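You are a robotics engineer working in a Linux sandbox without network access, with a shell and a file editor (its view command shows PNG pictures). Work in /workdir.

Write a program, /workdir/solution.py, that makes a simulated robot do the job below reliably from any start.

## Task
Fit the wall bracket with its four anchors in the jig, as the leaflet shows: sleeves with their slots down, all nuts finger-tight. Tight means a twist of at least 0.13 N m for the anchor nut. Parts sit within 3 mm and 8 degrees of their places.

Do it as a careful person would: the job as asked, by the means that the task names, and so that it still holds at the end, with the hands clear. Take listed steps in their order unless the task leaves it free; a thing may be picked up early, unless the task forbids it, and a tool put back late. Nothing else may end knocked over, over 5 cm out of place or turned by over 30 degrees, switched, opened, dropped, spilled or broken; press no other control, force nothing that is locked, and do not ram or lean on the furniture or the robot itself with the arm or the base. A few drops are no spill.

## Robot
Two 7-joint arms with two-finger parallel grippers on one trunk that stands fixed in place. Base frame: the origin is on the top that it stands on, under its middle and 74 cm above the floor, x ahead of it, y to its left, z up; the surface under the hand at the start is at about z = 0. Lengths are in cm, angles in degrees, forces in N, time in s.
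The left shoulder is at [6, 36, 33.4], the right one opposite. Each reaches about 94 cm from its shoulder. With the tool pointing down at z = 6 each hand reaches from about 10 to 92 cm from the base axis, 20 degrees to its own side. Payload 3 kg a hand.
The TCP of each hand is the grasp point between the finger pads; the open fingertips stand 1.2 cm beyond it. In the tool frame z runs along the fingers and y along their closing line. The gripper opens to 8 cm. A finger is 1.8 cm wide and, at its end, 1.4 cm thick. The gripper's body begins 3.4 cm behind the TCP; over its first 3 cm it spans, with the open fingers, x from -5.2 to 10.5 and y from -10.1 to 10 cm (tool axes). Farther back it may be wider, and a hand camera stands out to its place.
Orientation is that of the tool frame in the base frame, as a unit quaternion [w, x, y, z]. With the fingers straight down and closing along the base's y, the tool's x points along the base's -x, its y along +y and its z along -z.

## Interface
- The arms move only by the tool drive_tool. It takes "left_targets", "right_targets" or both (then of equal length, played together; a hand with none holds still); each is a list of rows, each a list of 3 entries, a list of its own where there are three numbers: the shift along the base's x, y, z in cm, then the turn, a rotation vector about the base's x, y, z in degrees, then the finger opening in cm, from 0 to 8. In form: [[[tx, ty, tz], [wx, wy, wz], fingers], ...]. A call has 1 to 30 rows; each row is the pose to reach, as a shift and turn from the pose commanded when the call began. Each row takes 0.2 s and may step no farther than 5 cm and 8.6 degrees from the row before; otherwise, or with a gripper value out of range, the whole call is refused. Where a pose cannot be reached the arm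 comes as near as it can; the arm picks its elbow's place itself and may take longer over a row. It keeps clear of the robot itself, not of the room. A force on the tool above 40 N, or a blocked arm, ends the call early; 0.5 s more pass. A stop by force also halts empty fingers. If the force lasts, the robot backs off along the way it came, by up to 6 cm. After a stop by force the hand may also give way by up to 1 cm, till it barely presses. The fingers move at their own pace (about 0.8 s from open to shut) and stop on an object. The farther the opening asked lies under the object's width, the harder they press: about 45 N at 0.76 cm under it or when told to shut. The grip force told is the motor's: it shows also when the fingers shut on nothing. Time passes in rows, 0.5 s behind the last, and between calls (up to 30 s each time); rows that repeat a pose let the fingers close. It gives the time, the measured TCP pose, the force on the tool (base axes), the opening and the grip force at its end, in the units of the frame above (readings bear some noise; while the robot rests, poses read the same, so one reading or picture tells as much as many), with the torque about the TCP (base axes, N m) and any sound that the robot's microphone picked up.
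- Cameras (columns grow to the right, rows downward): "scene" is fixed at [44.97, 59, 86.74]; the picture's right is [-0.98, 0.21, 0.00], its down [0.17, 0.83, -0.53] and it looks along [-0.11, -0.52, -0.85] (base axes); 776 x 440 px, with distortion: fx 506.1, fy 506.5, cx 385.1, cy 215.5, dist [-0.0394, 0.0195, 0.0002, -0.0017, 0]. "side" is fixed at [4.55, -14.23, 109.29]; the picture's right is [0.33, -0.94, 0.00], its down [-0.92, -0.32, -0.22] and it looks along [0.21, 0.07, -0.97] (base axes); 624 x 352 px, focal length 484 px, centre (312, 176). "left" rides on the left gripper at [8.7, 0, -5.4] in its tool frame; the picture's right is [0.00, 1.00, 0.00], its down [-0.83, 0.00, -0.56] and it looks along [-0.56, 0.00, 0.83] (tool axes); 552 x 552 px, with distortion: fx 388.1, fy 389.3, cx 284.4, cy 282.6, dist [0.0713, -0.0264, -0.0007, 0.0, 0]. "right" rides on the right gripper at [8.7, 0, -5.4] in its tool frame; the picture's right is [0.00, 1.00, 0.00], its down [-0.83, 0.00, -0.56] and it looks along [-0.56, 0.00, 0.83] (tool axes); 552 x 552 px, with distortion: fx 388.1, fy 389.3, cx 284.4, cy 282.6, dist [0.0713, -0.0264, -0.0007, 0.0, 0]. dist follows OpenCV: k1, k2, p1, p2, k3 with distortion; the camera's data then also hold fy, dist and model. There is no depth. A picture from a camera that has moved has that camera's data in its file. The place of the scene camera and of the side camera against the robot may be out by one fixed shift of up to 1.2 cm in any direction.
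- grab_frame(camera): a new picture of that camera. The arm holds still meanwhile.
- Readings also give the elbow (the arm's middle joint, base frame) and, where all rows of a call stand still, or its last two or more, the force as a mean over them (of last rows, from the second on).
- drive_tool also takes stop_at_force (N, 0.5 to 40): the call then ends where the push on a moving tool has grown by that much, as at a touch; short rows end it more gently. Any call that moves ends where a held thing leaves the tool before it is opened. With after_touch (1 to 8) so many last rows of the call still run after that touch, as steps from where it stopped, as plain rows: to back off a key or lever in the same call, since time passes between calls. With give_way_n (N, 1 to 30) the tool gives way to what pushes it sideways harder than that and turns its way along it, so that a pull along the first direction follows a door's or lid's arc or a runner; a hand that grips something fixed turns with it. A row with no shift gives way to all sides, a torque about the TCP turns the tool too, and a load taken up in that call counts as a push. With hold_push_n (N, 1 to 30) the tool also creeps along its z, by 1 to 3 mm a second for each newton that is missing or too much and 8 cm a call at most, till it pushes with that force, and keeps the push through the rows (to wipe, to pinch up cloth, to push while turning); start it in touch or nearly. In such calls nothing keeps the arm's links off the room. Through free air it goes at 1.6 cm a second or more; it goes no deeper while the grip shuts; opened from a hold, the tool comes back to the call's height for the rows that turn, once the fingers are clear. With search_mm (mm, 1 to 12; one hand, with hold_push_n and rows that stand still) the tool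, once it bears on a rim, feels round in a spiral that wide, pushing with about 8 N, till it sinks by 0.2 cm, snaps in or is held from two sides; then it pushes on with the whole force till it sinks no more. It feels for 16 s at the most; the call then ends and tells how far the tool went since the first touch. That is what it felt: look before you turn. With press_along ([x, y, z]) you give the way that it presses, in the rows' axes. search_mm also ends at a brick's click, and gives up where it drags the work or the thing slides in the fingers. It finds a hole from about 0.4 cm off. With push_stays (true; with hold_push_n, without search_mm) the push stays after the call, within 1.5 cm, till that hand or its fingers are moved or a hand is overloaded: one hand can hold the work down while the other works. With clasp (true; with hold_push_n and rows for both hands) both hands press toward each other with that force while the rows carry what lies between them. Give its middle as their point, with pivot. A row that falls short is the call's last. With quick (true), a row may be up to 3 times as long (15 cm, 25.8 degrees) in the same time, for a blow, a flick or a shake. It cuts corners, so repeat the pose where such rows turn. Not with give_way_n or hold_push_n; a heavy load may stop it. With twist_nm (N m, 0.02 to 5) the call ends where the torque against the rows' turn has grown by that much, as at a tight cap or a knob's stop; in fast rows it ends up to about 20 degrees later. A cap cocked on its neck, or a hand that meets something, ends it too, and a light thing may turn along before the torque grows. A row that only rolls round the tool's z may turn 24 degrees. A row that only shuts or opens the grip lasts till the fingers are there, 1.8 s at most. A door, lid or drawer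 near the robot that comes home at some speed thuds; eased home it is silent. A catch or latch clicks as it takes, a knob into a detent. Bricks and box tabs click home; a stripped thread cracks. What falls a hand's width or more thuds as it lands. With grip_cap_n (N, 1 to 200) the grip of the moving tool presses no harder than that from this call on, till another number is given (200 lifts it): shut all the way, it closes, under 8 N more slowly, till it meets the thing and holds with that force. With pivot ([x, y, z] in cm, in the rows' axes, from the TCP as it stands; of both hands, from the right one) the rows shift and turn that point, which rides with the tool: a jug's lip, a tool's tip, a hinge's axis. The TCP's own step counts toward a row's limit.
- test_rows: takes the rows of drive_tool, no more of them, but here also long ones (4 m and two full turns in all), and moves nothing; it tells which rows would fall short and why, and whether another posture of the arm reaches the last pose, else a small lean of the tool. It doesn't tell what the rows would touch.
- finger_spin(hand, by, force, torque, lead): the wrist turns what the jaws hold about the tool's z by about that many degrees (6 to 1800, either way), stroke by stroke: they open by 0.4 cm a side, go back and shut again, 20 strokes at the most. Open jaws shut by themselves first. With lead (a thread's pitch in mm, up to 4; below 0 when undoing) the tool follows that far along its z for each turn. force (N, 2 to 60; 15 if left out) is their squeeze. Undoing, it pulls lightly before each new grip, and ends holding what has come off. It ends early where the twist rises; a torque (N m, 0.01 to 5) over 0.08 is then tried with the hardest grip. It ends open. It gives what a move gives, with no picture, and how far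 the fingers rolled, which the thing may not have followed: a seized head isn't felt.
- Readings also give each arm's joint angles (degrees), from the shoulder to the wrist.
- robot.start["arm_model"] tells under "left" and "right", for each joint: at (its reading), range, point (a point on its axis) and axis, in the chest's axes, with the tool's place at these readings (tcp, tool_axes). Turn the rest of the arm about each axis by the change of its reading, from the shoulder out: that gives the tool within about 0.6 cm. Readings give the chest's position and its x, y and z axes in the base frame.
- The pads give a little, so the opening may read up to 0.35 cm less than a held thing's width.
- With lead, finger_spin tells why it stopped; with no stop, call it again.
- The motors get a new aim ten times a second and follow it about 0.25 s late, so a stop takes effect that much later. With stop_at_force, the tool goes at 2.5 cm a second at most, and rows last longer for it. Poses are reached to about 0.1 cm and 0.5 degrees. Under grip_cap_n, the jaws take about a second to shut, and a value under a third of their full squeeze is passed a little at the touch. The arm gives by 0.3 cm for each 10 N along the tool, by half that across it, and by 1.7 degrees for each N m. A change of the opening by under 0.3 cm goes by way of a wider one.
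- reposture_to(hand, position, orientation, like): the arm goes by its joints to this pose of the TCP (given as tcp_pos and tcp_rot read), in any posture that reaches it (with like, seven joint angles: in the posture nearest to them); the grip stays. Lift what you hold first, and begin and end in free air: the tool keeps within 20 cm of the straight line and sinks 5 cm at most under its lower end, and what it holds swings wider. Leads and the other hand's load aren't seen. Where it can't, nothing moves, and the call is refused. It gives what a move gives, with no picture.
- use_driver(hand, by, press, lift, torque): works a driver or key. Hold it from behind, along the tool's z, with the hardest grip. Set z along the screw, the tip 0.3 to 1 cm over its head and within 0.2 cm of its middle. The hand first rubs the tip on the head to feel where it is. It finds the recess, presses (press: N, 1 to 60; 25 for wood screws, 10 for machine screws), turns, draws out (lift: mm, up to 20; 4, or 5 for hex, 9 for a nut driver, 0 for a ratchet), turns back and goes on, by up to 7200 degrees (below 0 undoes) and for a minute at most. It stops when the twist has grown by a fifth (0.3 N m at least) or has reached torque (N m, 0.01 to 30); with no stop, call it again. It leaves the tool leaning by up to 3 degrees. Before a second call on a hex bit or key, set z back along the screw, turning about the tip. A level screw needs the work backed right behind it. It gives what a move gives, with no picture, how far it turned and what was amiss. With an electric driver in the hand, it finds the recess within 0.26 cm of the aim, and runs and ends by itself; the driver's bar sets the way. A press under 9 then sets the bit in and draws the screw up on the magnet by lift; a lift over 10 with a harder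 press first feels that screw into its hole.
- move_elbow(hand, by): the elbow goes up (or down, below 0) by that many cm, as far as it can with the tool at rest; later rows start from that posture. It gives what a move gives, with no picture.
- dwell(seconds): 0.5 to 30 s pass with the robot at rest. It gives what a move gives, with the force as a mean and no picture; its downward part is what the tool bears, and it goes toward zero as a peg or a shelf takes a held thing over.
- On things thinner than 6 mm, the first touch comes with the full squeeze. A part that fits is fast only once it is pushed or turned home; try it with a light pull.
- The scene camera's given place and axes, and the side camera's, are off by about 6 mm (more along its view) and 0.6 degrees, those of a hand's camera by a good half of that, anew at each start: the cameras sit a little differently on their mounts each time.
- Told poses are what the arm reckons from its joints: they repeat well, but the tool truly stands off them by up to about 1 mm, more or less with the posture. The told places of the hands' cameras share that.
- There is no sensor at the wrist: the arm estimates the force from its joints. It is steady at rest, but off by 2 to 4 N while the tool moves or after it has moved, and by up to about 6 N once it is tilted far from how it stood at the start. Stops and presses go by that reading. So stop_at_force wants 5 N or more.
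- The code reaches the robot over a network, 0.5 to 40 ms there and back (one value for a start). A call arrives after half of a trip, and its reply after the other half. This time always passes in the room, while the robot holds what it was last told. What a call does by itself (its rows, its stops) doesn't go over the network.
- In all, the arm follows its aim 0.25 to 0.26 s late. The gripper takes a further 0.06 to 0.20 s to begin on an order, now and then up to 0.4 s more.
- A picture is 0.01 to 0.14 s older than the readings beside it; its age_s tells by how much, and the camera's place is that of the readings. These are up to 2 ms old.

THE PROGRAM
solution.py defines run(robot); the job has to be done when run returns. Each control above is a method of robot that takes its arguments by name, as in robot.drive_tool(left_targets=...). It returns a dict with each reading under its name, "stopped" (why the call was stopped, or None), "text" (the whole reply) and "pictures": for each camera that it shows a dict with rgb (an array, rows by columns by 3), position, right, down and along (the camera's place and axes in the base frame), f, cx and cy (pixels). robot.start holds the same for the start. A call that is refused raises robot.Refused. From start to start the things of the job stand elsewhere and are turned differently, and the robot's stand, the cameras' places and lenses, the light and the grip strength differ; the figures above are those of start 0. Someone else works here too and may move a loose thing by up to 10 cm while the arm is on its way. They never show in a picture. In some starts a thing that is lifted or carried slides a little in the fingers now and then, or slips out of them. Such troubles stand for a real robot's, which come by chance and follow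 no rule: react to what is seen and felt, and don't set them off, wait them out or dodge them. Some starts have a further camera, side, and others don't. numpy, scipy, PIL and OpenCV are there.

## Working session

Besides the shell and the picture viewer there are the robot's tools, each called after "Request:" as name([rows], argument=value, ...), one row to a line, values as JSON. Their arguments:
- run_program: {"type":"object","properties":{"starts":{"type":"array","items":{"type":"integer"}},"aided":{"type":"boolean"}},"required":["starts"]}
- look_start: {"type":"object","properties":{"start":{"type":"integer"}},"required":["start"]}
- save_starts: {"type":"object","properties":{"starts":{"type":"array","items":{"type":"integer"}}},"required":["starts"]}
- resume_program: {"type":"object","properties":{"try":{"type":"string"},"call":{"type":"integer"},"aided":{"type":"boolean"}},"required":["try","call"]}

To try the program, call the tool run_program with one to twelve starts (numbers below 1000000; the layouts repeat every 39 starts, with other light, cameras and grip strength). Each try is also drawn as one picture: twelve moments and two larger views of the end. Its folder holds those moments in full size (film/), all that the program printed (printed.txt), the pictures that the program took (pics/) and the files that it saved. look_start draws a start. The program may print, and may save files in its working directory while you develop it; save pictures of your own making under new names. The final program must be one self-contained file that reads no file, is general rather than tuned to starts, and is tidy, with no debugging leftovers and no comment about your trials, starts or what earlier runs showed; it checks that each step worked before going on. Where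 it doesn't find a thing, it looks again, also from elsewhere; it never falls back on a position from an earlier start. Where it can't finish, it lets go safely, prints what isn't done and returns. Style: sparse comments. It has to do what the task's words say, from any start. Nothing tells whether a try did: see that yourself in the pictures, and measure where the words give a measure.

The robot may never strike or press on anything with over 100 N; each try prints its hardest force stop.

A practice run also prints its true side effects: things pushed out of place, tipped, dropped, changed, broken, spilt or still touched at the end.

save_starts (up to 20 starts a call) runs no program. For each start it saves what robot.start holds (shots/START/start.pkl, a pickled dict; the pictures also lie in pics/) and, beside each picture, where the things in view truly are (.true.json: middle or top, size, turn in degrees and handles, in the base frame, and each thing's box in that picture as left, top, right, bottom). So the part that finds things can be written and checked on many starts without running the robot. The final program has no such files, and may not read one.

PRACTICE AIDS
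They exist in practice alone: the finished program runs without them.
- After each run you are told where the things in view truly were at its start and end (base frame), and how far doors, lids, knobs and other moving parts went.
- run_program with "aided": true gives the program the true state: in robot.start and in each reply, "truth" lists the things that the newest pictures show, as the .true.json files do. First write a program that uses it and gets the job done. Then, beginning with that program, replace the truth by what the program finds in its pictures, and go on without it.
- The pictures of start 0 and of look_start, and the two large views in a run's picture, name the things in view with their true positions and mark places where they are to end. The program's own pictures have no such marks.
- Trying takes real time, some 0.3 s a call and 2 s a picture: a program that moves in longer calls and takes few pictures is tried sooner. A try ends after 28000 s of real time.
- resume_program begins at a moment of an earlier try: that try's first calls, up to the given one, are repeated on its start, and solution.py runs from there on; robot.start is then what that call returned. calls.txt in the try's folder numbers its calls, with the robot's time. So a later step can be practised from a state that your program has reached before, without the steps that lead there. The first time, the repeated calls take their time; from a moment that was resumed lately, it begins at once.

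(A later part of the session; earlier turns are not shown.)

```bash
cd /workdir/dev && cat p4.py
```

```text
def box_points(half, heights, middle=(0, 0), spacing=0.5):
    x, y = (c + np.linspace(-h, h, int(2 * h / spacing) + 2) for c, h in zip(middle, half))
    return np.array(list(itertools.product(x, y, heights)))


def pipe_points(radius, heights, middle=(0, 0), n=12):
    return np.vstack([radius * around(n) + at_height(middle, z) for z in heights])


def placed(points, place):
    return points @ rz(place[3]).T + at_height(place, 0)


SOLIDS = {
    'bolt': np.vstack([pipe_points(1.08, (0, 0.8)), pipe_points(0.6, np.linspace(1.4, 9.4, 13), n=8)]),
    'sleeve': pipe_points(0.8, np.linspace(0, 6, 10)),
    'bracket': np.vstack([box_points(PLATE_HALF, [0, PLATE_TOP])]
                         + [box_points((np.sqrt(2.3 ** 2 - max(z - 2.3, 0) ** 2) + 0.01, 0.22), [z], (0, y))
                            for y in (-1.43, 1.43) for z in (1.2, 2.3, 3.0, 3.6, 4.1, 4.45, 4.59)]),
    'washer': pipe_points(1.3, (0, 0.25), n=16),
    'nut': pipe_points(1.05, (0, 0.5, 1))}
JIG_POINTS = np.vstack([box_points(JIG_HALF, [DECK])] + [box_points((1.2, 1.2), [0.4], (0, y)) for y in (-10.1, 10.1)]
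                       + [pipe_points(0.45, [0.7], (0, y)) for y in (-10.1, 10.1)]
                       + [pipe_points(r, [SOCKET_TOP], c, 20) for c in CORNERS for r in (1.3, SOCKET_RADIUS)])
MAST_POINTS = np.vstack([pipe_points(5.5, (1, 3, 5, 7), n=24), box_points((9.8, 2.7), (8, 11.3), (-1.5, 0), 1.0)]
                        + [pipe_points(2.3, [z], (2.9 - 0.23 * z, 0), 8) for z in range(12, 80, 2)])


def solid(part):
    return SOLIDS[part.kind] @ part.rot.T + part.pos


def board_points(name, place):
    half, top = BOARDS[name]
    extra = {'rack': [box_points(half, [top / 2], spacing=1.0)], 'pegs': [pipe_points(0.5, [2.8], p) for p in STATIONS],
             'washers': [box_points((0.55, 10), [RAIL], (2.5, 0))]}
    return placed(np.vstack([box_points(half, [top])] + extra[name]), place)


def leaflet_points(place):
    points = box_points(LEAFLET_HALF, [0], spacing=1.2)
    points[:, 2] = np.minimum((points[:, 0] + LEAFLET_HALF[0]) * np.tan(np.radians(LEAFLET_SLOPE)), 25.5)
    sides = points[np.abs(points[:, 1]) > LEAFLET_HALF[1] - 0.1]
    return placed(np.vstack([points] + [sides * [1, 1, k] for k in np.arange(0, 1, 0.1)]), place)


def hand_boxes(gap):
    """The hand's half on its +y side: low corner, high corner and the margin to keep. The fingers come first."""
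    g = gap / 2
    return [((-0.9, g, -0.6), (0.9, g + 1.4, 1.2), 0.12), ((-1.0, g + 0.1, -2.0), (1.0, g + 2.05, -0.6), 0.15),
            ((-1.05, g + 0.3, -3.4), (1.05, g + 2.7, -2.0), 0.2), ((-3.2, 0, -10.5), (3.2, 10.1, -3.4), 0.4),
            ((-5.2, 0, -8.3), (-3.0, 1.8, -4.5), 0.35), ((3.0, 0, -9.0), (7.0, 1.0, -4.6), 0.4),
            ((6.9, 0, -7.2), (10.5, 1.5, -3.6), 0.4), ((-4.8, 0, -21.0), (4.8, 4.8, -10.5), 0.8),
            ((-4.0, 0, -16.0), (4.0, 8.8, -11.0), 0.8)]


def hand_corners(gap, first=0):
    corners = np.array([c for low, high, _ in hand_boxes(gap)[first:] for c in itertools.product(*zip(low, high))])
    return np.vstack([corners, corners * [1, -1, 1]])


def lowest(R, gap, held=None):
    """How far the hand and its load reach below the TCP."""
    points = hand_corners(gap) if held is None else np.vstack([hand_corners(gap), solid(held)])
    return -(R[..., 2, :] @ points.T).min(-1)


def hand_room(cloud, p, R, gap, most=2.0):
    """The room between the hand and the cloud or the table at each pose, beyond the margins."""
    room = np.minimum((p[:, 2:] + R[:, 2] @ hand_corners(gap, 3).T).min(1) - 0.35, most)
    floor = (p[:, 2] - lowest(R, gap)).min() - most
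    cloud = cloud[(cloud[:, 2] > floor) & ((cloud > p.min(0) - 24) & (cloud < p.max(0) + 24)).all(1)].astype(np.float32)
    for k in np.nonzero(room > 0)[0]:
        local = (cloud - p[k].astype(np.float32)) @ R[k].astype(np.float32)
        local[:, 1] = np.abs(local[:, 1])
        local = local[(local[:, 2] < 1.2 + most) & (np.abs(local[:, :2]) < 10.5 + most).all(1)]
        for low, high, margin in hand_boxes(gap) if len(local) else ():
            outside = np.maximum(np.maximum(np.float32(low) - local, local - np.float32(high)), 0)
            room[k] = min(room[k], np.sqrt(np.einsum('ij,ij->i', outside, outside).min()) - margin)
            if room[k] < 0:
                break
    return room


# Points in the hand, and how far the robot keeps each from the axis of an arm's base.
GUARDS = np.array([[0, y, -2.44, 12.83] for y in (-6.1, -3, 0, 3, 6.1)] + [[0, y, -4.3, 14.17] for y in (-2, 2)]
                  + [[0, 0, z, 17.25] for z in (-12, -16)] + [[9.3, 0, -5.4, 9.76]])
TRUNK = np.array([0.6, 0, 5.1])
FULL_GRIP = 200


def steps(start, end, slow):
    """Points on a way down, close together around the heights where a touch is likely."""
    heights = [start[2]]
    while heights[-1] > end[2]:
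        room = min(abs(heights[-1] - z + 0.1) for z in slow)
        heights.append(max(heights[-1] - np.clip(room - 0.45, 0.14, 0.45), end[2]))
    return [end + (start - end) * (z - end[2]) / (start[2] - end[2]) for z in heights[1:]] or [end]


class Arm:
    """One arm: what it can reach, and how it is moved."""

    def __init__(self, robot, hand, readings):
        self.robot, self.hand, self.readings = robot, hand, readings
        self.side = 1 if hand == 'left' else -1
        self.kin = Kinematics(readings['arm_model'][hand], np.array(readings['chest position']), np.array(readings['chest axes']))
        self.base = self.kin.base + [0.44, 0, 0]
        self.opening = min(8.0, self.read('finger_gap'))
        self.mount, self.other, self.jig, self.held, self.width = Mount(), None, None, None, 0.0
        self.parked, self.cap = False, FULL_GRIP

    def read(self, name):
        return self.readings[f'{self.hand}_{name}']

    def pose(self):
        return np.array(self.read('tcp_pos'), float), Rotation.from_quat(np.roll(self.read('tcp_rot'), -1)).as_matrix()

    def joints(self):
        return np.array(self.read('joint angles'), float)

    def seeds(self, p, R):
        bearing, q = heading(p - self.kin.base), np.tile([0.0, 0, 0, 130, 0, 55, 0], (len(p), 1))
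        middle = (self.kin.low[6] + self.kin.high[6]) / 2
        q[:, 0] = bearing * self.kin.axes[0, 2]
        q[:, 6] = middle + wrap(self.roll_sense() * (heading(R[:, :, 1]) - 90 - bearing) - middle)
        return q

    def is_at(self, p, R):
        here, turned = self.pose()
        return norm(here - p) < 0.8 and norm(rotvec(R @ turned.T)) < 4

    def nominal(self):
        """The posture for the tool's pose that has the elbow up."""
        p, R = (value[None] for value in self.pose())
        seed = self.seeds(p, R)
        seed[0, 6] = self.joints()[6] + wrap(seed[0, 6] - self.joints()[6])
        q, solved = self.kin.solve(p, R, seed, 24)
        return q[0] if solved[0] and abs(q[0, 2]) < 70 else self.joints()

    def roll_sense(self):
        """How the last joint's reading follows the yaw of a hand that points down."""
        return -np.sign(self.kin.axes[6] @ self.kin.rot[:, 2])

    def roll_left(self, q, way):
        """How far the last joint can still turn the hand's yaw up (way 1) or down (way -1)."""
        return self.kin.high[6] - q[..., 6] if way * self.roll_sense() > 0 else q[..., 6] - self.kin.low[6]

    def links(self, q):
        """Points along the arm from the shoulder to the hand."""
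        tcp, rot, points, _ = self.kin.forward(q)
        chain = [points[:, 1], points[:, 3], points[:, 4], tcp - 21 * rot[:, :, 2], tcp - 7 * rot[:, :, 2]]
        return np.stack([a + (b - a) * k / n for a, b, n in zip(chain, chain[1:], (4, 7, 2, 3)) for k in range(1, n + 1)], 1)

    def body_room(self, p, R):
        """The room between the hand and the robot's bases and trunk."""
        points = p[:, None] + GUARDS[:, :3] @ R.transpose(0, 2, 1)
        waist, above = 0.176 * np.clip(points[..., 2] - 10.7, 0, 10), np.clip(points[..., 2] - 42, 0, 99)
        rooms = [norm(points[..., :2] - arm.base[:2]) + above + waist * ((arm is self) | (GUARDS[:, 2] < -10)) for arm in (self, self.other)]
        rooms.append(norm(np.maximum(points - TRUNK, [-99, -99, 0])) + 4.4)
        return (np.min(rooms, 0) - GUARDS[:, 3]).min(1) - 0.3

    def link_room(self, q, cloud):
        """The room around the arm's links, with the other arm parked."""
        links, tall = self.links(q), cloud[cloud[:, 2] > 5]
        room = np.minimum(cKDTree(tall).query(links[:, :-3])[0].min(1), links[:, :-3, 2].min(1)) - 7.5
        return np.minimum(room, cKDTree(self.other.links(self.other.tucked())[0]).query(links)[0].min(1) - 14)

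    def rest(self):
        """A folded posture over the arm's own end of the table."""
        bearing = 50 * self.side
        p, R = at_height(self.kin.base + 35 * rz(bearing) @ EX, 42)[None], tool(bearing)[None]
        return self.kin.solve(p, R, self.seeds(p, R))[0][0]

    def tucked(self):
        """The posture in which the arm is turned to the back, out of the other's way."""
        return np.array([150 * self.side * self.kin.axes[0, 2], -12, 0, 128, 0, 64, 0])

    def hub(self, q, most=45):
        """A posture high over the open table, on the side that q is turned to."""
        bearing = heading(self.kin.forward(q)[0][0] - self.kin.base)
        return np.r_[np.clip(bearing, -most, most) * self.kin.axes[0, 2], self.rest()[1:6], q[6]]

    def rate(self, p, R, gap, cloud, seed=None):
        """Postures for tool poses, and a cost that is infinite where they can't be taken."""
        q, cost = np.zeros((len(p), 7)), np.full(len(p), np.inf)
        body = self.body_room(p, R)
        k = np.nonzero((body > 0) & (norm(p - self.kin.base) < 100))[0]
        if len(k):
            q[k], solved = self.kin.solve(p[k], R[k], self.seeds(p[k], R[k]) if seed is None else seed, 24)
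            rolls = np.minimum(self.roll_left(q[k], 1), self.roll_left(q[k], -1))
            k = k[solved & (np.abs(q[k, 2]) < np.interp(q[k, 3], (160, 170), (60, 20))) & (np.abs(q[k, 4]) < 115) & (q[k, 3] > 22) & (rolls > 12)]
        if len(k):
            room = np.minimum(hand_room(cloud, p[k], R[k], gap), self.link_room(q[k], cloud))
            slack = np.minimum(q[k] - self.kin.low, self.kin.high - q[k]).min(1)
            strain = np.clip(1 - slack / 15, 0, 1) + np.clip(1 - body[k] / 1.5, 0, 1) + np.clip(1.3 - q[k, 3] / 60, 0, 1)
            strain += np.clip(np.abs(q[k, 2]) / 20 - 1, 0, 2)
            cost[k] = np.where(room > 0, 2 * np.clip(1 - room / 1.2, 0, 1) ** 2 + strain, np.inf)
        return q, cost

    def call(self, name, **arguments):
        reply = getattr(self.robot, name)(**arguments)
        self.readings.update({key: value for key, value in reply.items() if key.startswith(HANDS)})
        note('  call', self.hand, name, reply.get('clock'), self.pose()[0], self.read('finger_gap'), self.read('grasp_force'), self.read('ft_force'), self.joints(), remarks(reply))
        if self.held is not None and self.read('finger_gap') < self.width - 0.45:
            kind, self.held = self.held.kind, None
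            raise Trouble(f'a {kind} slipped out of the fingers')
        return reply

    def drive(self, rows, **options):
        rows = [[[float(v) for v in shift], [float(v) for v in turned], float(self.opening)] for shift, turned in rows]
        return self.call('drive_tool', **{self.hand + '_targets': rows}, **options)

    def rows(self, poses, step):
        """Rows from where the tool is, each with the number of the pose that it leads to."""
        here, turned = self.pose()
        p0, R0, out = here, turned, []
        for index, (p, R) in enumerate(poses):
            w = rotvec(R @ R0.T)
            n = max(1, int(np.ceil(max(norm(p - p0) / step, norm(w) / 8.0))))
            out += [((p0 + (p - p0) * k / n - here, rotvec(turn(w, k / n) @ R0 @ turned.T)), index + (k == n)) for k in range(1, n + 1)]
            p0, R0 = p, R
        return out

    def follow(self, poses, step=4.5, rest=0, **options):
        """Drives through the poses; tells whether it got to the end without a stop."""
        for _ in range(8):
            rows = self.rows(poses, step)
            batch = [row for row, _ in rows[:21]]
            reply = self.drive(batch + batch[-1:] * rest * (len(rows) <= 21), **options)
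            if reply['stopped'] and not options:
                raise Trouble('the arm met something')
            if reply['stopped']:
                return False
            if len(rows) <= 21:
                break
            poses = poses[rows[20][1]:]
        if not self.is_at(*poses[-1]):
            raise Unreached('a pose was out of reach')
        return True

    def move(self, p, R=None, **how):
        return self.follow([(np.array(p, float), self.pose()[1] if R is None else R)], **how)

    def settle(self, p, R, point=np.zeros(3)):
        """Brings a point of the tool closely to where it is at the pose p, R."""
        self.move(p, R, rest=1)
        for _ in range(3):
            here, turned = self.pose()
            miss = p + R @ point - here - turned @ point
            if norm(miss[:2]) < 0.035 and norm(rotvec(R @ turned.T)) < 0.6:
                break
            self.move(p, R, rest=1) if norm(rotvec(R @ turned.T)) > 0.6 else self.move(here + miss, rest=1)

    def descend(self, z, step=0.15, force=7.0):
        """Goes straight down to the height z unless it touches something first."""
        p, R = self.pose()
        return p[2] <= z or self.move(at_height(p, z), R, step=step, stop_at_force=force)

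    def roll(self, angle, axis, shift=np.zeros(3), step=24.0):
        """Turns the tool about an upright axis while it shifts; tells whether it got to the end without a stop."""
        lever = self.pose()[0] - axis
        shares = np.linspace(0, 1, max(1, int(np.ceil(abs(angle) / step))) + 1)[1:]
        rows = [(rz(angle * k) @ lever - lever + shift * k, angle * k * UP) for k in shares]
        return not self.drive(rows + rows[-1:], quick=True)['stopped']

    def fingers(self, opening, **options):
        self.opening = float(np.clip(opening, 0, 8))
        self.drive([(np.zeros(3), np.zeros(3))], **options)
        return self.read('finger_gap')

    def shut(self, force=FULL_GRIP):
        options, self.cap = {} if force == self.cap else {'grip_cap_n': force}, force
        return self.fingers(0, **options)

    def let_go(self, opening):
        self.held = None
        self.fingers(opening)

    def can_follow(self, poses):
        p0, R0 = self.pose()
        rows = [[list(map(float, p - p0)), list(map(float, rotvec(R @ R0.T))), self.opening] for p, R in poses]
        text = self.robot.test_rows(**{self.hand + '_targets': rows})['text']
        note('  test', text)
        return 'fall short' not in text

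    def reposture(self, q, p=None, R=None):
        """Goes by the joints; tells whether the robot found a way."""
        if p is None:
            p, R = (value[0] for value in self.kin.forward(q)[:2])
        try:
            reply = self.call('reposture_to', hand=self.hand, position=list(map(float, p)), like=list(map(float, q)),
                              orientation=list(map(float, np.roll(Rotation.from_matrix(R).as_quat(), 1))))
        except self.robot.Refused:
            return False
        return not reply['stopped']

    def look(self):
        picture = self.call('grab_frame', camera=self.hand)['pictures'][self.hand]
        return View(picture, self.pose()[0], self.read('finger_gap'), self.mount)
```

```bash
cd /workdir/dev && cat p5.py
```

```text
KINDS = ('bolt', 'sleeve', 'bracket', 'washer', 'nut')
GRIP_AT = {'bolt': 8.3, 'sleeve': 4.9, 'bracket': 3.1, 'washer': 0.125, 'nut': 0.5}
WIDTH = {'bolt': 1.12, 'sleeve': 1.57, 'bracket': 3.22, 'washer': 2.5, 'nut': 1.86}
SYMMETRY = {'bolt': 60, 'sleeve': 20, 'bracket': 180, 'washer': 20, 'nut': 20}
RELEASE = {'bolt': DECK, 'sleeve': 4.0, 'bracket': SEAT['bracket'], 'washer': 9.9, 'nut': TIP - 0.1}
PITCHES = {0: 0.0, 10: 0.7, -10: 0.7, 20: 1.0, -20: 1.2, 30: 1.5, 40: 2.0, 48: 2.5, 56: 3.0, 65: 3.8}
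RINGS = ('washer', 'nut')
PAD = np.array([0, 0, 0.3])
CRUISE, SINK, FAR_SIDE, MOST_FOLDED = 2.3, 3.5, 69.0, 168.0
LEAD, NUT_HOLD, NUT_GAP, PRIED = 0.175, 1.42, 2.7, 1.95
# A nut's corners pry the fingers apart at about 0.009 N m for each newton of the squeeze.
SPIN_GRIP, TIGHTENING_GRIPS = 5, (14, 32)


class Site:
    """What stands where."""

    def __init__(self):
        self.jig, self.leaflet, self.boards = None, None, {}
        self.loose, self.fitted = [], {}
        self.lean = np.zeros((4, 3))

    def corners(self, kind):
        return [0] if kind == 'bracket' else range(4)

    def vacant(self, kind):
        return [corner for corner in self.corners(kind) if (kind, corner) not in self.fitted]

    def due(self):
        """The kind of part whose turn it is, or None when all are in."""
        return next((kind for kind in KINDS if self.vacant(kind)), None)

    def covered(self, kind, corner):
        return any(KINDS.index(k) > KINDS.index(kind) and (c == corner or 'bracket' in (k, kind)) for k, c in self.fitted)

    def fit(self, part, corner):
        self.fitted[part.kind, corner] = part if part.kind == 'nut' else self.seat(part.kind, corner)

    def seat(self, kind, corner, jig=None, z=None):
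        """A part in its place in the jig, on the bolts as they were last seen to stand."""
        jig = self.jig if jig is None else jig
        sockets = placed(CORNERS, jig)
        tips, yaw = sockets + self.lean * (kind != 'bolt'), jig[3] + 30 * (kind == 'bolt')
        if kind == 'bracket':
            arms, middle = sockets - sockets.mean(0), tips.mean(0)
            yaw += np.degrees(np.cross(arms, tips - middle)[:, 2].sum() / (arms ** 2).sum())
        else:
            middle = tips[corner]
        return Part(kind, at_height(middle, (SEAT[kind] if z is None else z) + jig[2]), rz(yaw))

    def assembly(self, before):
        """The parts that are in the jig by the time that a kind has its turn."""
        return [self.seat(kind, corner) for kind in KINDS[:KINDS.index(before)] for corner in self.corners(kind)]

    def cloud(self, without=None, parts=None):
        """Points on everything that the hand has to keep clear of."""
        parts = self.loose + list(self.fitted.values()) if parts is None else parts
        points = [placed(JIG_POINTS, self.jig), MAST_POINTS] + [board_points(*board) for board in self.boards.items()]
        points += [] if self.leaflet is None else [leaflet_points(self.leaflet)]
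        return np.vstack(points + [solid(part) for part in parts if part is not without])

    def height(self, R, gap, held=None):
        """The height of the TCP at which the hand and its load pass over all the work."""
        return max([TIP] + [part.top[2] for part in self.fitted.values()]) + CRUISE + lowest(R, gap, held)

    def floor(self, part):
        """The level that the fingertips have to stay above."""
        bottom = solid(part)[:, 2].min()
        if part.kind == 'washer' and bottom > RAIL - 0.3:
            return bottom - (RAIL - DECK)
        return max(bottom, 0) if part.tilt > 8 and not part.lying else min((0.0, DECK, RAIL, 3.2), key=lambda z: abs(z - bottom))

    def on_jig(self, part):
        return within(solid(part), self.jig, JIG_HALF).any()


class Grip:
    """One way of taking a part: the tool's pose, and the way there from above."""

    def __init__(self, arm, part, p, R, style, q, cost):
        self.arm, self.part, self.p, self.R, self.q, self.cost = arm, part, p, R, q, cost
        self.held = part.carried(-p @ R, R.T)
        self.width, self.gap, self.pinch = style.width, style.width + style.slack, style.pinch
        self.route = None


# Yaws come with costs of their own. Shift moves the grip along the level, lift upward, back along the fingers.
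# A pinch has the fingertips on the floor.
Style = namedtuple('Style', 'cost pitch yaws width slack shift lift back pinch', defaults=(1.4, 0.0, 0.0, 0.0, False))


def grip_styles(part, floor):
    width, both = WIDTH[part.kind], [(0, 0), (180, 0)]
    across = [(90, 0), (270, 0)]
    if part.lying and part.kind == 'nut':
        styles = [Style(cost + abs(shift), pitch, both, 2.1, shift=shift)
                  for pitch, cost in ((45, 0), (30, 0.5), (0, 1.5)) for shift in (0, -0.6, 0.6)]
        styles += [Style(5 + lift, 0, across, LENGTH['nut'], lift=lift) for lift in (0, DECK)]
    elif part.lying:
        leans = ((50, 0, 0), (42, 0, 0.7), (-25, 180, 2.0), (-12, 180, 2.5), (0, 180, 3.0), (0, 0, 4.0), (25, 0, 4.0), (25, 180, 4.0))
        styles = [Style(cost + 0.6 * down + 2 * lift, pitch, [(yaw, 0)], width, shift=down * (1 if yaw == 0 else -1), lift=lift)
                  for pitch, yaw, cost in leans for down in range(5) for lift in (0, 0.4)]
        styles += [Style(6 + lift, 0, across, LENGTH['sleeve'], lift=lift) for lift in (0, 0.4) if part.kind == 'sleeve']
    elif part.kind == 'nut':
        yaws = [(a, (0.3, 0.9, 0.6, 0, 0.6, 0.9)[a // 10 % 6]) for a in range(0, 360, 10)]
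        styles = [Style(cost + 3 * abs(shift), pitch, yaws, width, shift=shift)
                  for pitch, cost in PITCHES.items() if pitch < 50 for shift in (0, -0.55, 0.55)]
        styles += [Style(4 + 3 * abs(shift), pitch, yaws, width, shift=shift, lift=0.3) for pitch in (0, 20) for shift in (0, -0.55, 0.55, -0.85)]
    elif part.kind == 'washer':
        yaws = [(a, 0) for a in range(0, 360, 8)]
        styles = [Style(1.2 + abs(pitch) / 5, pitch, yaws, width, lift=part.pos[2] - floor, pinch=True) for pitch in (0, 8, -8)]
        styles += [Style(cost, pitch, yaws, width) for pitch, cost in PITCHES.items() if pitch < 50 and part.pos[2] > floor + 0.5]
    else:
        yaws = both if part.kind == 'bracket' else [(a, 0) for a in range(0, 360, 12)]
        styles = [Style(cost, pitch, yaws, width) for pitch, cost in PITCHES.items() if abs(pitch) != 10 or part.kind == 'bracket']
        styles += [style._replace(cost=style.cost + 0.9, back=0.65) for style in styles if style.pitch >= 30 and part.kind != 'bracket']
    return styles + [style._replace(cost=style.cost + 1.2, slack=0.7) for style in styles]


def grip_point(part, R, style, floor):
    """Where the TCP is to be."""
    inside = np.array([0, 0, 0.85]) if part.kind in RINGS and not part.lying else PAD + style.back * UP
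    p = (part.middle if style.width > 5 else part.pos + part.axis * GRIP_AT[part.kind]) - R @ inside
    short = floor + style.lift + 0.15 + 0.9 * abs(R[2, 0]) + 1.2 * abs(R[2, 2]) - p[2]
    corner = np.clip(R[2, 0], -0.6, 0.6) * (short > 0 and part.kind == 'nut')
    return p + max(short, 0) * UP + unit(at_height(R[:, 0], 0)) * (style.shift + 0.7 * corner)


def at_rest(part):
    """How a part comes to rest that is let go of just over the table."""
    if abs(part.axis[2]) > 0.55:
        return Part(part.kind, at_height(part.middle, 0), rz(heading(part.rot[:, 0])))
    return part.carried(-solid(part)[:, 2].min() * UP, np.eye(3))


def samples(route, step=1.5):
    return np.vstack([route[:1]] + [np.linspace(a, b, int(norm(b - a) / step) + 2)[1:] for a, b in zip(route, route[1:])])


def foremost(p, R, gap):
    return (p[:, :1] + R[:, 0] @ hand_corners(gap).T).max(1)


def load_is_clear(cloud, held, p, R):
    """Whether a held part passes over the cloud at all these poses."""
    points = (solid(held)[::3] @ R.transpose(0, 2, 1) + p[:, None]).reshape(-1, 3)
    cloud = cloud[cloud[:, 2] > points[:, 2].min() - 0.2]
    return not len(cloud) or cKDTree(cloud * [1, 1, 0.7]).query(points * [1, 1, 0.7])[0].min() > 0.6


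class Planner:
    """Chooses arms, grips and ways."""

    def __init__(self, site, arms):
        self.site, self.arms, self.failed, self.shunned = site, arms, [], []

    def rate(self, arm, p, R, gap, cloud, seed=None):
        q, cost = arm.rate(p, R, gap, cloud, seed)
        cost[foremost(p, R, gap) > FAR_SIDE] = np.inf
        for other, place, rotation in self.failed:
            cost += (other is arm) * (norm(p - place) < 2) * (0.4 + 2.1 * (norm(rotvec(R @ rotation.T)) < 14))
        return q, cost

    def grips(self, part, cloud, style):
        """The grips of one style that the hand has room for and an arm can reach."""
        start = part.yaw if part.lying or part.kind in ('bracket', 'nut') else 0
        R = np.array([tool(start + yaw, style.pitch) for yaw, _ in style.yaws])
        p = np.array([grip_point(part, rotation, style, self.site.floor(part)) for rotation in R])
        roomy = np.nonzero(hand_room(cloud, p, R, style.width, 0.1) > 0)[0]
        for arm in self.arms if len(roomy) else ():
            for k, q, cost in zip(roomy, *self.rate(arm, p[roomy], R[roomy], style.width + style.slack, cloud)):
                if np.isfinite(cost):
                    cost += style.cost + style.yaws[k][1] + 0.4 * arm.parked + np.abs(q - arm.joints()).max() / 400
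                    yield Grip(arm, part, p[k], R[k], style, q, cost)

    def way_up(self, grip, cloud):
        """Finds the grip's way between the part and the travelling height."""
        arm, part, p, R = grip.arm, grip.part, grip.p, grip.R
        lift = p + UP * (0.6 if part.lying or part.pos[2] < 0.6 else {'bolt': 2.6, 'sleeve': 1.9}.get(part.kind, 0.6))
        top, outward = self.site.height(R, grip.gap, grip.held), unit(at_height(p - arm.base, 0))
        crowd = np.vstack([cloud, solid(part)])
        for way in (UP, -R[:, 2], unit(UP + outward), unit(UP + 2.2 * outward)):
            bend = lift + way * min(12, (top - lift[2]) / way[2])
            route = np.array([p, lift, bend, at_height(bend, top)])
            path = samples(route)
            turns = np.tile(R, (len(path), 1, 1))
            q, cost = self.rate(arm, path, turns, grip.gap, crowd, grip.q)
            aloft = path[:, 2] > lift[2] + 0.01
            if np.isfinite(cost).all() and (way[2] > 0.999 or load_is_clear(cloud, grip.held, path[aloft], turns[aloft])):
                grip.route, grip.q = route, q[-1]
                return True
        return False

    def best_grip(self, parts, usable=lambda grip: True, scenery=None, limit=np.inf, square=False):
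        """The cheapest grip on any of the parts that has a way up and is usable; a square one is deep and along the part's axis."""
        styles = [(style, part) for part in parts for style in grip_styles(part, self.site.floor(part))
                  if style.cost < limit and not (square and (style.pitch or style.lift or part.tilt > 4))]
        styles.sort(key=lambda pair: pair[0].cost)
        clouds, waiting = {part: self.site.cloud(part, scenery) for part in parts}, []
        for (style, part), bound in zip(styles, [style.cost for style, _ in styles[1:]] + [limit]):
            waiting = sorted(waiting + list(self.grips(part, clouds[part], style)), key=lambda grip: grip.cost)
            while waiting and waiting[0].cost < min(bound + 0.4 * (bound > style.cost), limit):
                grip = waiting.pop(0)
                if self.way_up(grip, clouds[grip.part]) and usable(grip):
                    return grip
        return None

    def deliveries(self, arm, held, p, R, cloud, extra):
        """Those poses at which a held part can be let go of, the best first, with the posture at the travelling height."""
        gap = max(WIDTH[held.kind], abs(held.axis[1]) * LENGTH[held.kind]) + 0.8
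        q, cost = self.rate(arm, p, R, gap, cloud)
        cost = cost + extra + np.abs(q - arm.joints()).max(1) / 300
        if held.kind == 'nut' and p[0, 2] > TIP:
            cost += arm.roll_left(q, 1) / 50 + np.where(q[:, 3] > MOST_FOLDED, np.inf, 0)
        for k in np.argsort(cost)[:min(np.isfinite(cost).sum(), 8)]:
            path = samples(np.array([p[k], at_height(p[k], self.site.height(R[k], gap, held))]), 2.5)
            turns = np.tile(R[k], (len(path), 1, 1))
            postures, costs = self.rate(arm, path, turns, gap, cloud, q[k])
            if np.isfinite(costs).all() and (held.kind != 'bracket' or p[k, 2] > TIP or load_is_clear(cloud, held, path, turns)):
                yield p[k], R[k], postures[-1]

    def insertion(self, arm, held, corner, without=None):
        """How a held part is brought into its place, or None."""
        seat = self.site.seat(held.kind, corner, arm.jig, RELEASE[held.kind])
        options = list(itertools.product((0, 1.5, 3.0) if held.kind == 'sleeve' else (0,), range(0, 360, SYMMETRY[held.kind])))
        R, higher = np.array([rz(a) @ seat.rot @ held.rot.T for _, a in options]), np.array(options)[:, 0]
        p = seat.pos - R @ held.pos + np.outer(higher, UP)
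        return next(self.deliveries(arm, held, p, R, self.site.cloud(without), higher / 2), None)

    def nut_grip(self, nut):
        """The arm, posture and pose in which to take a nut on its bolt, with room to turn it."""
        R = np.array([tool(nut.yaw + 30 + a) for a in range(0, 360, 60)])
        p, options = np.tile(nut.pos + NUT_HOLD * UP, (6, 1)), []
        for arm in self.arms:
            q, cost = self.rate(arm, p, R, NUT_GAP, self.site.cloud())
            cost += 2 * arm.parked + 5 * (arm.roll_left(q, -1) < 120) + 5 * (q[:, 3] > MOST_FOLDED) + np.abs(q - arm.joints()).max(1) / 200
            options += [(cost[k], arm, q[k], p[k], R[k]) for k in np.nonzero(np.isfinite(cost))[0]]
        if not options:
            raise Trouble('no hand can get at a nut on its bolt')
        return min(options, key=lambda option: option[0])[1:]

    def serving(self, kind):
        """The arms that reach the next place for a kind of part with their fingers down."""
        seat = self.site.seat(kind, self.site.vacant(kind)[0])
        p, R = np.tile(at_height(seat.pos, TIP + 1), (4, 1)), np.array([tool(yaw) for yaw in range(0, 360, 90)])
        postures = (arm.kin.solve(p, R, arm.seeds(p, R), 24) for arm in self.arms)
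        return [arm for arm, (q, solved) in zip(self.arms, postures) if (solved & (q[:, 3] < MOST_FOLDED)).any()] or self.arms

    def free_spots(self, arm, kind, near, without=None):
        """Open places on the table within the arm's easy reach, the best ones first."""
        site, size = self.site, 8.5 if kind == 'bracket' else 1.5
        spots = lattice((20, 2), (50, 2), (0, 1)) + at_height(site.jig, 0)
        cloud = site.cloud(without)
        low, tall = (cKDTree(cloud[cloud[:, 2] > z, :2]).query(spots[:, :2])[0] for z in (0.05, 4.0))
        assembly = norm(np.maximum(np.abs((spots - at_height(site.jig, 0)) @ rz(site.jig[3]))[:, :2] - PLATE_HALF, 0))
        own, other = (norm(spots[:, :2] - one.base[:2]) for one in (arm, arm.other))
        cost = (norm(spots - near) / 40 + np.clip(size + 3.5 - low, 0, 9) + np.clip(8 - tall, 0, 9) / 2
                + np.clip(10 - assembly, 0, 9) / 2 + np.clip(30 - own, 0, 99) / 2 + np.clip(own - 62, 0, 99) / 4
                + np.clip(24 - other, 0, 99) / 2 + np.clip(20 - spots[:, 0], 0, 99) / 4)
        if arm not in self.serving(kind):
            cost += np.clip(30 - other, 0, 99) / 2 + np.clip(other - 62, 0, 99) / 4
        cost[(low < size + 1.2) | (assembly < 6)] = np.inf
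        for place in self.shunned:
            cost[norm(spots - place) < 13 + size] = np.inf
        chosen = []
        for k in np.argsort(cost)[:min(np.isfinite(cost).sum(), 200)]:
            if all(norm(spots[k] - spot) > 5 for spot in chosen):
                chosen.append(spots[k])
        return chosen[:6]

    def deposit(self, arm, held, near, without=None):
        """Where and how to set a held part down, as upright as the hand can turn it, so that it is easy to take again."""
        site, ring = self.site, held.kind in RINGS
        natural = wrap(np.degrees(np.arctan2(held.axis[0], -held.axis[2])), 180 if ring else 360)
        options = [(natural, 0)] + [(pitch, 2 + abs(pitch - natural) / 15) for pitch in (-25, -12, 0, 25, 45) if ring]
        if abs(held.axis[1]) > 0.7:
            options = [(0, 0)]
        elif abs(natural) > 30 and not ring:
            options += [(wrap(natural + 90, 180), 3)]
        R = np.array([tool(yaw, pitch) for pitch, _ in options for yaw in range(0, 360, 30)])
        drop = np.maximum(lowest(R, WIDTH[held.kind] + 0.8) + 0.08, -(R[:, 2] @ solid(held).T).min(1))
        later = site.assembly(held.kind) + [part for part in site.loose if part is not without and KINDS.index(part.kind) > KINDS.index(held.kind)]
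        fallback, serving = None, self.serving(held.kind)
        for spot in self.free_spots(arm, held.kind, near, without):
            p = np.c_[spot[:2] - (R @ held.middle)[:, :2], drop]
            for found in self.deliveries(arm, held, p, R, site.cloud(without), np.repeat([cost for _, cost in options], 12)):
                part, fallback = at_rest(held.carried(*found[:2])), fallback or found
                if self.best_grip([part], lambda grip: grip.arm in serving, later, 1.4 + 1.2 * (part.kind == 'washer')):
                    return found
                if not part.lying:
                    break
        return fallback

    def line(self, arm, start, goal, cloud, sag=np.inf):
        """The tool's poses on the joints' straight way, lifted by sag at most to pass over the work; None where it isn't clear."""
        q = np.linspace(start, goal, int(np.abs(goal - start).max()) + 2)
        p, R = arm.kin.forward(q)[:2]
        lift = np.maximum(self.site.height(R, arm.opening, arm.held) - p[:, 2], 0)
        p[:, 2] += lift
        steps = np.maximum(norm(np.diff(p, axis=0)) / 3.8, norm(rotvec(R[1:] @ R[:-1].transpose(0, 2, 1))) / 7.0)
        k = np.unique(np.searchsorted(np.cumsum(steps), np.arange(1, steps.sum() - 0.3, 0.95)))
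        q, p, R = q[k], p[k], R[k]
        if not len(k) or (lift.max() <= sag and min(arm.body_room(p, R).min() + 0.3, arm.link_room(q, cloud).min() + 1) > 0
                          and hand_room(cloud, p, R, arm.opening).min() > 0 and foremost(p, R, arm.opening).max() < FAR_SIDE + 1
                          and (arm.held is None or load_is_clear(cloud, arm.held, p, R))):
            return list(zip(p, R))
        return None

    def flight(self, arm, goal):
        """Tool poses that lead high over the work to a posture, or None."""
        cloud, start = self.site.cloud(), arm.nominal()
        for via in ([], [arm.hub(start)], [arm.hub(goal)], [arm.hub(start), arm.hub(goal)], [arm.hub(start, 0), arm.hub(goal, 0)]):
            stops = [start, *via, goal]
            legs = [self.line(arm, a, b, cloud) for a, b in zip(stops, stops[1:])]
            if all(leg is not None for leg in legs):
                return sum(legs, [])
        return None

    def aloft(self, arm, q, cloud):
        """A posture and its pose over that of q, high enough for a move by the joints, or None."""
        p, R = arm.kin.forward(q)[:2]
        p[:, 2] = np.maximum(p[:, 2], self.site.height(R, arm.opening, arm.held) + SINK)
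        for out in (0, 5, -5):
            place = p + out * unit(at_height(p[0] - arm.base, 0))
            posture, solved = arm.kin.solve(place, R, q, 24)
            if solved[0] and arm.body_room(place, R)[0] > 0 and hand_room(cloud, place, R, arm.opening)[0] > 0:
                return posture[0], place[0], R[0]
        return None

    def swing(self, arm, goal):
        """The two ends of a clear move by the joints, or None."""
        cloud = self.site.cloud()
        ends = [self.aloft(arm, q, cloud) for q in (arm.joints(), goal)]
        return ends if all(ends) and self.line(arm, ends[0][0], ends[1][0], cloud, 0) is not None else None
```

```bash
cd /workdir/dev && sed -n 1,330p p6.py
```

```text
def recognise(tracers, part):
    """A loose part, fitted anew near the place where it was seen before."""
    angles = {'nut': (0, -15, 15, 30), 'bracket': (0, -3, 3)}.get(part.kind, (0,)) if part.tilt < 8 else (0, -4, 4)
    guess = seek(tracers, spun(part, angles), 1.0, close=True)[0]
    seen = refine(tracers, guess, *((0.1, 2.0) if part.tilt > 8 else (0.03, 0.3)))
    seen.score = min(seen.score, seek(tracers[-1:], [seen], 0.1)[0].score + 0.15)
    return seen


def in_fingers(view, held):
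    """A held part's pose in the tool frame, fitted anew."""
    tracers, model = [Tracer(view)] + [Tracer(view, golden=True)] * (held.kind == 'bolt'), EDGES[held.kind]
    pivot = held.pos + held.axis * GRIP_AT[held.kind]

    def moved(x):
        swing = turn([x[3], x[4], 0], 1)
        return Part(held.kind, pivot + x[:3] + swing @ (held.pos - pivot), swing @ held.rot @ rz(x[5]))

    def place(x, _):
        part = moved(x).carried(view.tcp, view.rot)
        return part.rot, part.pos

    def rating(x, shifts=np.zeros((1, 3))):
        features = (head_edges, tip_edges) if held.kind == 'bolt' else (model,)
        return np.mean([support(tracers, feature, place, x, shifts @ view.rot.T) for feature in features], 0)

    shifts, tried = lattice((0.3, 0.06), (0.06, 0.06), (1.0, 0.08)), []
    doubt = 0.05 * norm(shifts * [3, 3, 1])
    for pitch, spin in itertools.product(np.arange(-15, 15.1, 1.5), range(-30, 30, 10) if held.kind == 'bolt' else (0,)):
        scores = rating([0, 0, 0, 0, pitch, spin], shifts) - doubt - 0.004 * abs(pitch)
        tried.append((scores.max(), [*shifts[scores.argmax()], 0, pitch, spin]))
    spin = {'bolt': 15, 'bracket': 0.5, 'nut': 2}.get(held.kind, 0.01)
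    x = fit(tracers, model, place, np.zeros(6), [0.1, 0.04, 0.3, 0.5, 3, spin], (3, 2.5, 2), max(tried)[1])
    part = moved(x)
    part.score = rating(x)[0]
    note('  in fingers', held.kind, x, round(part.score, 2), 'grid', np.array(max(tried)[1]), round(max(tried)[0], 2))
    return part


def shows_brass(tracers, sleeve):
    """Whether the bare bolt shows where the sleeve's flank should be."""
    tones = []
    for tracer in tracers:
        flank = 0.8 * around(24, heading(tracer.view.pos - sleeve.pos) - 15)[:3, None] + np.outer(np.linspace(1.5, 5.3, 12), UP)
        pixels = tracer.view.project(flank + sleeve.pos)
        tones += list(tints(tracer.sample(tracer.smooth, pixels))[0][tracer.sample(tracer.free, pixels, cv2.INTER_NEAREST) > 0])
    return len(tones) < 12 or np.median(tones) > 0.04


def tip_at(tracers, stud, reach=0.5):
    """The bolt whose threaded end shows near that of the given one."""
    return refine(tracers, seek(tracers, [stud], reach, tip_edges, close=True)[0], 0.02, 0.1, tip_edges)


class Job:
    """The work, step by step."""

    def __init__(self, robot):
        readings = dict(robot.start)
        self.arms = left, right = [Arm(robot, hand, readings) for hand in HANDS]
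        left.other, right.other = right, left
        self.site = Site()
        self.planner = Planner(self.site, self.arms)
        self.arm, self.way_out, self.surveys, self.tightened = left, [], 0, {}

    # Getting about

    def swing(self, goal):
        """Goes over the goal by the joints, which keeps the elbow up; tells whether it did."""
        ends = self.planner.swing(self.arm, goal)
        if ends and norm(ends[0][1] - self.arm.pose()[0]) > 1.2:
            self.arm.move(ends[0][1])
        return bool(ends) and self.arm.reposture(*ends[1])

    def travel(self, q, p, R):
        arm, self.way_out = self.arm, []
        change = np.abs(q - arm.joints())
        if (change[:6].max() > 25 or change[6] > 70) and not self.swing(q) and change[:6].max() > 40 and self.swing(arm.hub(q)):
            self.swing(q)
        if not arm.is_at(p, R):
            poses = self.planner.flight(arm, q)
            if poses is None:
                raise Unreached('there was no clear way')
            arm.follow(poses + [(p, R)], rest=1)

    def fly_to(self, p, R):
        """Travels to a pose in free air, if the arm can take it."""
        q, cost = self.planner.rate(self.arm, p[None], R[None], self.arm.opening, self.site.cloud())
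        if np.isfinite(cost[0]):
            self.travel(q[0], p, R)
        return np.isfinite(cost[0])

    def withdraw(self):
        """Back up to the travelling height, the way the hand came, or else edging away from the robot."""
        arm = self.arm
        p, R = arm.pose()
        way = [point for point in self.way_out if point[2] > p[2] + 0.05] or [p]
        top = self.site.height(R, arm.opening, arm.held)
        way += [at_height(way[-1], top)] if way[-1][2] < top - 0.1 else []
        for _ in range(4):
            try:
                arm.follow([(point, R) for point in way], step=3.0, rest=1)
                break
            except Unreached:
                p = arm.pose()[0]
                nearest = min((arm.base, arm.other.base, TRUNK), key=lambda base: norm((p - base)[:2]))
                away = unit(at_height(p - nearest if norm((p - arm.base)[:2]) < 70 else p - nearest + 3 * (arm.base - p), 0))
                way = [at_height(p + 3 * away, top)]
        self.way_out = []

    def go_to_rest(self):
        arm, q = self.arm, self.arm.rest()
        p, R = (value[0] for value in arm.kin.forward(q)[:2])
        if self.surveys:
            self.travel(q, p, R)
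        elif not arm.is_at(p, R) and not arm.reposture(q):
            raise Trouble('an arm could not go to its rest')

    def park(self):
        if not self.arm.parked:
            self.go_to_rest()
            if not self.arm.reposture(self.arm.tucked()):
                raise Trouble('an arm could not be turned out of the way')
            self.arm.parked = True

    def use(self, arm):
        """Brings this arm out, and the other one out of its way."""
        if arm is not self.arm:
            self.park()
            self.arm = arm
        if arm.parked and not arm.reposture(arm.rest()):
            raise Trouble('an arm could not be brought back')
        arm.parked = False

    # Looking

    def view_from(self, p, R):
        q, solved = self.arm.kin.solve(p[None], R[None], self.arm.seeds(p[None], R[None]), 30)
        return [self.arm.look()] if solved[0] and self.arm.reposture(q[0], p, R) else []

    def view_down(self, camera, pitch=34.3):
        return self.view_from(camera - tool(0, pitch) @ CAMERA_AT, tool(0, pitch))

    def prepare(self):
        """Finds the jig, and measures each hand camera's mount by it."""
        for self.arm in self.arms:
            self.arm.move(at_height(self.arm.pose()[0], 38))
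        self.use(self.arms[0])
        for camera in ((38, 4, 48), (30, -8, 46), (30, 20, 46), (44, -16, 48), (44, 26, 48)):
            found = [find_jig(view) for view in self.view_down(np.array(camera, float))]
            if found and found[0][1] > 0.4:
                break
        else:
            raise Trouble('the jig was not found')
        for arm in self.arms:
            self.use(arm)
            self.measure_mount(found[0][0] if arm is self.arms[0] else self.arms[0].jig)
        self.site.jig = np.mean([arm.jig for arm in self.arms], 0)

    def measure_mount(self, jig):
        arm, views = self.arm, []
        bearing = heading(jig[:3] - arm.kin.base)
        for offset in (0, 25):
            for yaw, pitch, z, back in ((-90, 0, 19, 0), (-20, 0, 19, 0), (50, 0, 19, 0), (110, 0, 19, 0), (170, 0, 19, 0),
                                        (90, 30, 24, 6), (0, 35, 18, 6), (0, -15, 18, -12)):
                yaw = bearing + arm.side * (yaw - offset)
                views += self.view_from(at_height(jig, z) + back * rz(yaw) @ EX, tool(yaw, pitch))
            arm.jig, score = calibrate(views, jig) if len(views) > 4 else (jig, 0)
            note('mount', arm.hand, arm.jig, arm.mount.offset, score, len(views))
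            if score > 0.55:
                return
        raise Trouble('the jig was not seen clearly')

    def survey(self):
        """Looks the whole table over, from other places each time."""
        site, views = self.site, []
        shift = np.array([(0, 0), (-3, 6), (3, -6), (-5, -3)][self.surveys % 4])
        for arm in (self.arm, self.arm.other):
            self.use(arm)
            self.go_to_rest()
            ys = [y for y in site.jig[1] + shift[1] + np.arange(-48, 49, 16) if (y > 0) == (arm.side > 0)][::arm.side]
            taken = []
            for x, pitch, row in ((41, 27, ys[::-1]), (24, 34.3, ys)):
                for y in row:
                    taken += self.view_down(np.array([x + shift[0], y, 40.0]), pitch)
            if taken and not self.surveys:
                balance(taken)
            views += taken
        self.surveys += 1
        bases = [(arm.base, 8.0) for arm in self.arms] + [(TRUNK, 6.0)]
        found = Survey(views, [-4, site.jig[1] - 63], [66, site.jig[1] + 63], site.jig, bases)
        site.loose = found.find_parts(list(site.fitted.values()), {kind: len(site.vacant(kind)) for kind in KINDS})
        site.boards.update(found.boards)
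        site.leaflet = site.leaflet if found.leaflet is None else found.leaflet
        note('survey', site.leaflet, site.boards, *site.loose)

    def seated(self, tracers, kind, corner, allowance=0.0):
        """The part as it shows in its place in the jig, or None."""
        seat = self.site.seat(kind, corner, self.arm.jig)
        tracers = [tracer for tracer in tracers if tracer.shows(seat.top)]
        if not tracers or (kind == 'sleeve' and shows_brass(tracers, seat)):
            return None
        guesses = spun(seat, range(0, 60, 10) if kind == 'nut' else (-2, 0, 2) if kind == 'bracket' else (0,))
        guesses += [guess.carried(rise * UP, np.eye(3)) for guess in guesses for rise in (0.5, 1.0) if kind == 'nut']
        part = refine(tracers, seek(tracers, guesses, 0.25)[0], 0.1, 0.5)
        note('  seated?', kind, corner, part.middle - seat.middle, round(part.score, 2), round(part.tilt, 1), round(wrap(part.yaw - seat.yaw, 60), 1))
        off = norm((part.middle - seat.middle) * [1, 1, kind != 'nut'])
        return part if part.score > LEAST_SEATED[kind] - allowance and off < 0.4 + 4 * allowance else None

    def watch_tips(self, tracers):
        """Notes how the bolts stand."""
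        for corner in range(4):
            socket = placed(CORNERS, self.arm.jig)[corner] + UP * (DECK + self.arm.jig[2])
            watching = [tracer for tracer in tracers if tracer.shows(socket + UP * LENGTH['bolt'])]
            if ('bolt', corner) in self.site.fitted and watching:
                stud = tip_at(watching, Part('bolt', socket + self.site.lean[corner]))
                note('  tip', corner, stud.top - socket, round(stud.score, 2))
                if stud.score > 0.45:
                    self.site.lean[corner] = at_height(stud.top - socket, 0)

    def views_of_jig(self):
        """Tracers of ever more views of the jig with the empty hand."""
        bearing = heading(self.site.jig[:3] - self.arm.kin.base)
        for yaw in (0, 80, -80):
            R = tool(bearing + yaw, 12)
            if self.fly_to(at_height(self.site.jig, 21) + 5 * rz(bearing + yaw) @ EX, R):
                yield Tracer(self.arm.look())

    def confirm(self, kind, corner):
        """The part as it shows in its place, from where the hand is or else from more sides."""
        tracers = []
        for tracer in itertools.chain([Tracer(self.arm.look())], self.views_of_jig()):
            tracers.append(tracer)
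            self.watch_tips(tracers)
            part = self.seated(tracers, kind, corner)
            if part:
                self.site.fit(part, corner)
                return part
        raise Trouble(f'a {kind} is not in its place')

    def inspect(self):
        """Finds out anew what is in the jig, as far as it shows."""
        site, tracers = self.site, list(self.views_of_jig())
        if not tracers:
            raise Trouble('the jig cannot be looked at')
        self.watch_tips(tracers)
        for kind in KINDS[KINDS.index(site.due() or 'nut')::-1]:
            for corner in (corner for corner in site.corners(kind) if not site.covered(kind, corner)):
                part = self.seated(tracers, kind, corner, 0.05 if site.fitted.pop((kind, corner), None) else 0)
                if part:
                    site.fit(part, corner)
                if kind == 'nut' and (not part or part.pos[2] > site.seat(kind, corner).pos[2] + 0.3):
                    self.tightened.pop(corner, None)

    # Handling

    def approach(self, grip):
        """Brings the open fingers round the part; gives the part as seen, or None if it has to be planned for anew."""
        arm, part, R = grip.arm, grip.part, grip.R
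        self.use(arm)
        arm.opening = grip.gap
        self.travel(grip.q, grip.route[-1], R)
        if not arm.can_follow([(point, R) for point in grip.route[-2::-1]]):
            raise Unreached(f'a {part.kind} is out of reach')
        if abs(arm.read('finger_gap') - grip.gap) > 0.2:
            arm.fingers(grip.gap)
        tracers, route = [], grip.route
        for near in (False, True):
            if near:
                self.way_out = route[1:]
                arm.follow([(point, R) for point in route[-2:1:-1] if point[2] > above[2]] + [(above, R)], rest=1)
            tracers.append(Tracer(arm.look()))
            seen = recognise(tracers, part)
            note('  seen', seen, seen.middle - grip.part.middle)
            if seen.score < LEAST_SCORE[part.kind] - 0.05:
                raise Trouble(f'a {part.kind} is no longer where it was')
            swing = rz(wrap(seen.yaw - grip.part.yaw, 60) if part.lying or part.kind in ('bracket', 'nut') else 0)
            reverse = part.kind == 'sleeve' and slot_side(tracers, seen) < -0.25 * len(tracers)
            if reverse and not part.lying:
                raise Trouble('a sleeve stands upside down')
            if reverse or norm(seen.middle - grip.part.middle) > 0.6 or norm(rotvec(swing)) > 10:
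                self.site.loose[self.site.loose.index(grip.part)] = flipped(seen) if reverse else seen
                self.withdraw()
                return None
            part, R = seen, swing @ grip.R
            route = grip.route + at_height(seen.middle + swing @ (grip.p - grip.part.middle) - grip.p, 0)
            above = route[1] + unit(route[2] - route[1]) * max(0.3, 3.2 - norm(route[1] - route[0]))
        self.way_out = route[1:]
        arm.follow([(point, R) for point in (above, route[1])], step=1.0, stop_at_force=10)
        arm.follow([(point, R) for point in steps(route[1], route[0], [route[0][2]])], rest=1, stop_at_force=10)
        if arm.pose()[0][2] > route[0][2] + 0.2:
            raise Trouble(f'the fingers met something on the way to a {part.kind}')
        return part

    def pick(self, grip):
        """Takes a part and lifts it; tells whether it was where the plan had it."""
        note('pick', grip.arm.hand, grip.part, 'yaw', round(heading(grip.R[:, 1]) - 90), 'pitch', round(np.degrees(np.arcsin(grip.R[2, 0]))), 'cost', round(grip.cost, 2), grip.q)
        try:
            part = self.approach(grip)
            if part is None:
                return False
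            arm = self.arm
            if grip.pinch:
                arm.descend(arm.pose()[0][2] - 0.6, 0.08, 6)
                arm.move(arm.pose()[0] + 0.08 * UP)
            if not -0.3 < arm.shut() - grip.width < 0.35:
                raise Trouble(f'the fingers did not get hold of a {part.kind}')
        except Unreached:
            self.planner.failed += [(grip.arm, grip.p, grip.R)] * 3
            self.withdraw()
            return False
        except Trouble:
            self.planner.failed.append((grip.arm, grip.p, grip.R))
            raise
        p, R = arm.pose()
        held = part.carried(-p @ R, R.T)
        centring = (held.pos + held.axis * GRIP_AT[part.kind]) * [part.kind in ('bolt', 'sleeve', 'washer') and not part.lying, 1, 0]
        arm.held, arm.width = Part(part.kind, held.pos - centring, grip.held.rot), arm.read('finger_gap')
        self.site.loose.remove(grip.part)
        self.withdraw()
        return True

    def check_load(self):
        """Measures how the part lies in the fingers."""
        view = self.arm.look()
        held = in_fingers(view, self.arm.held)
        if held.score > 0.3:
            self.arm.held = held
```

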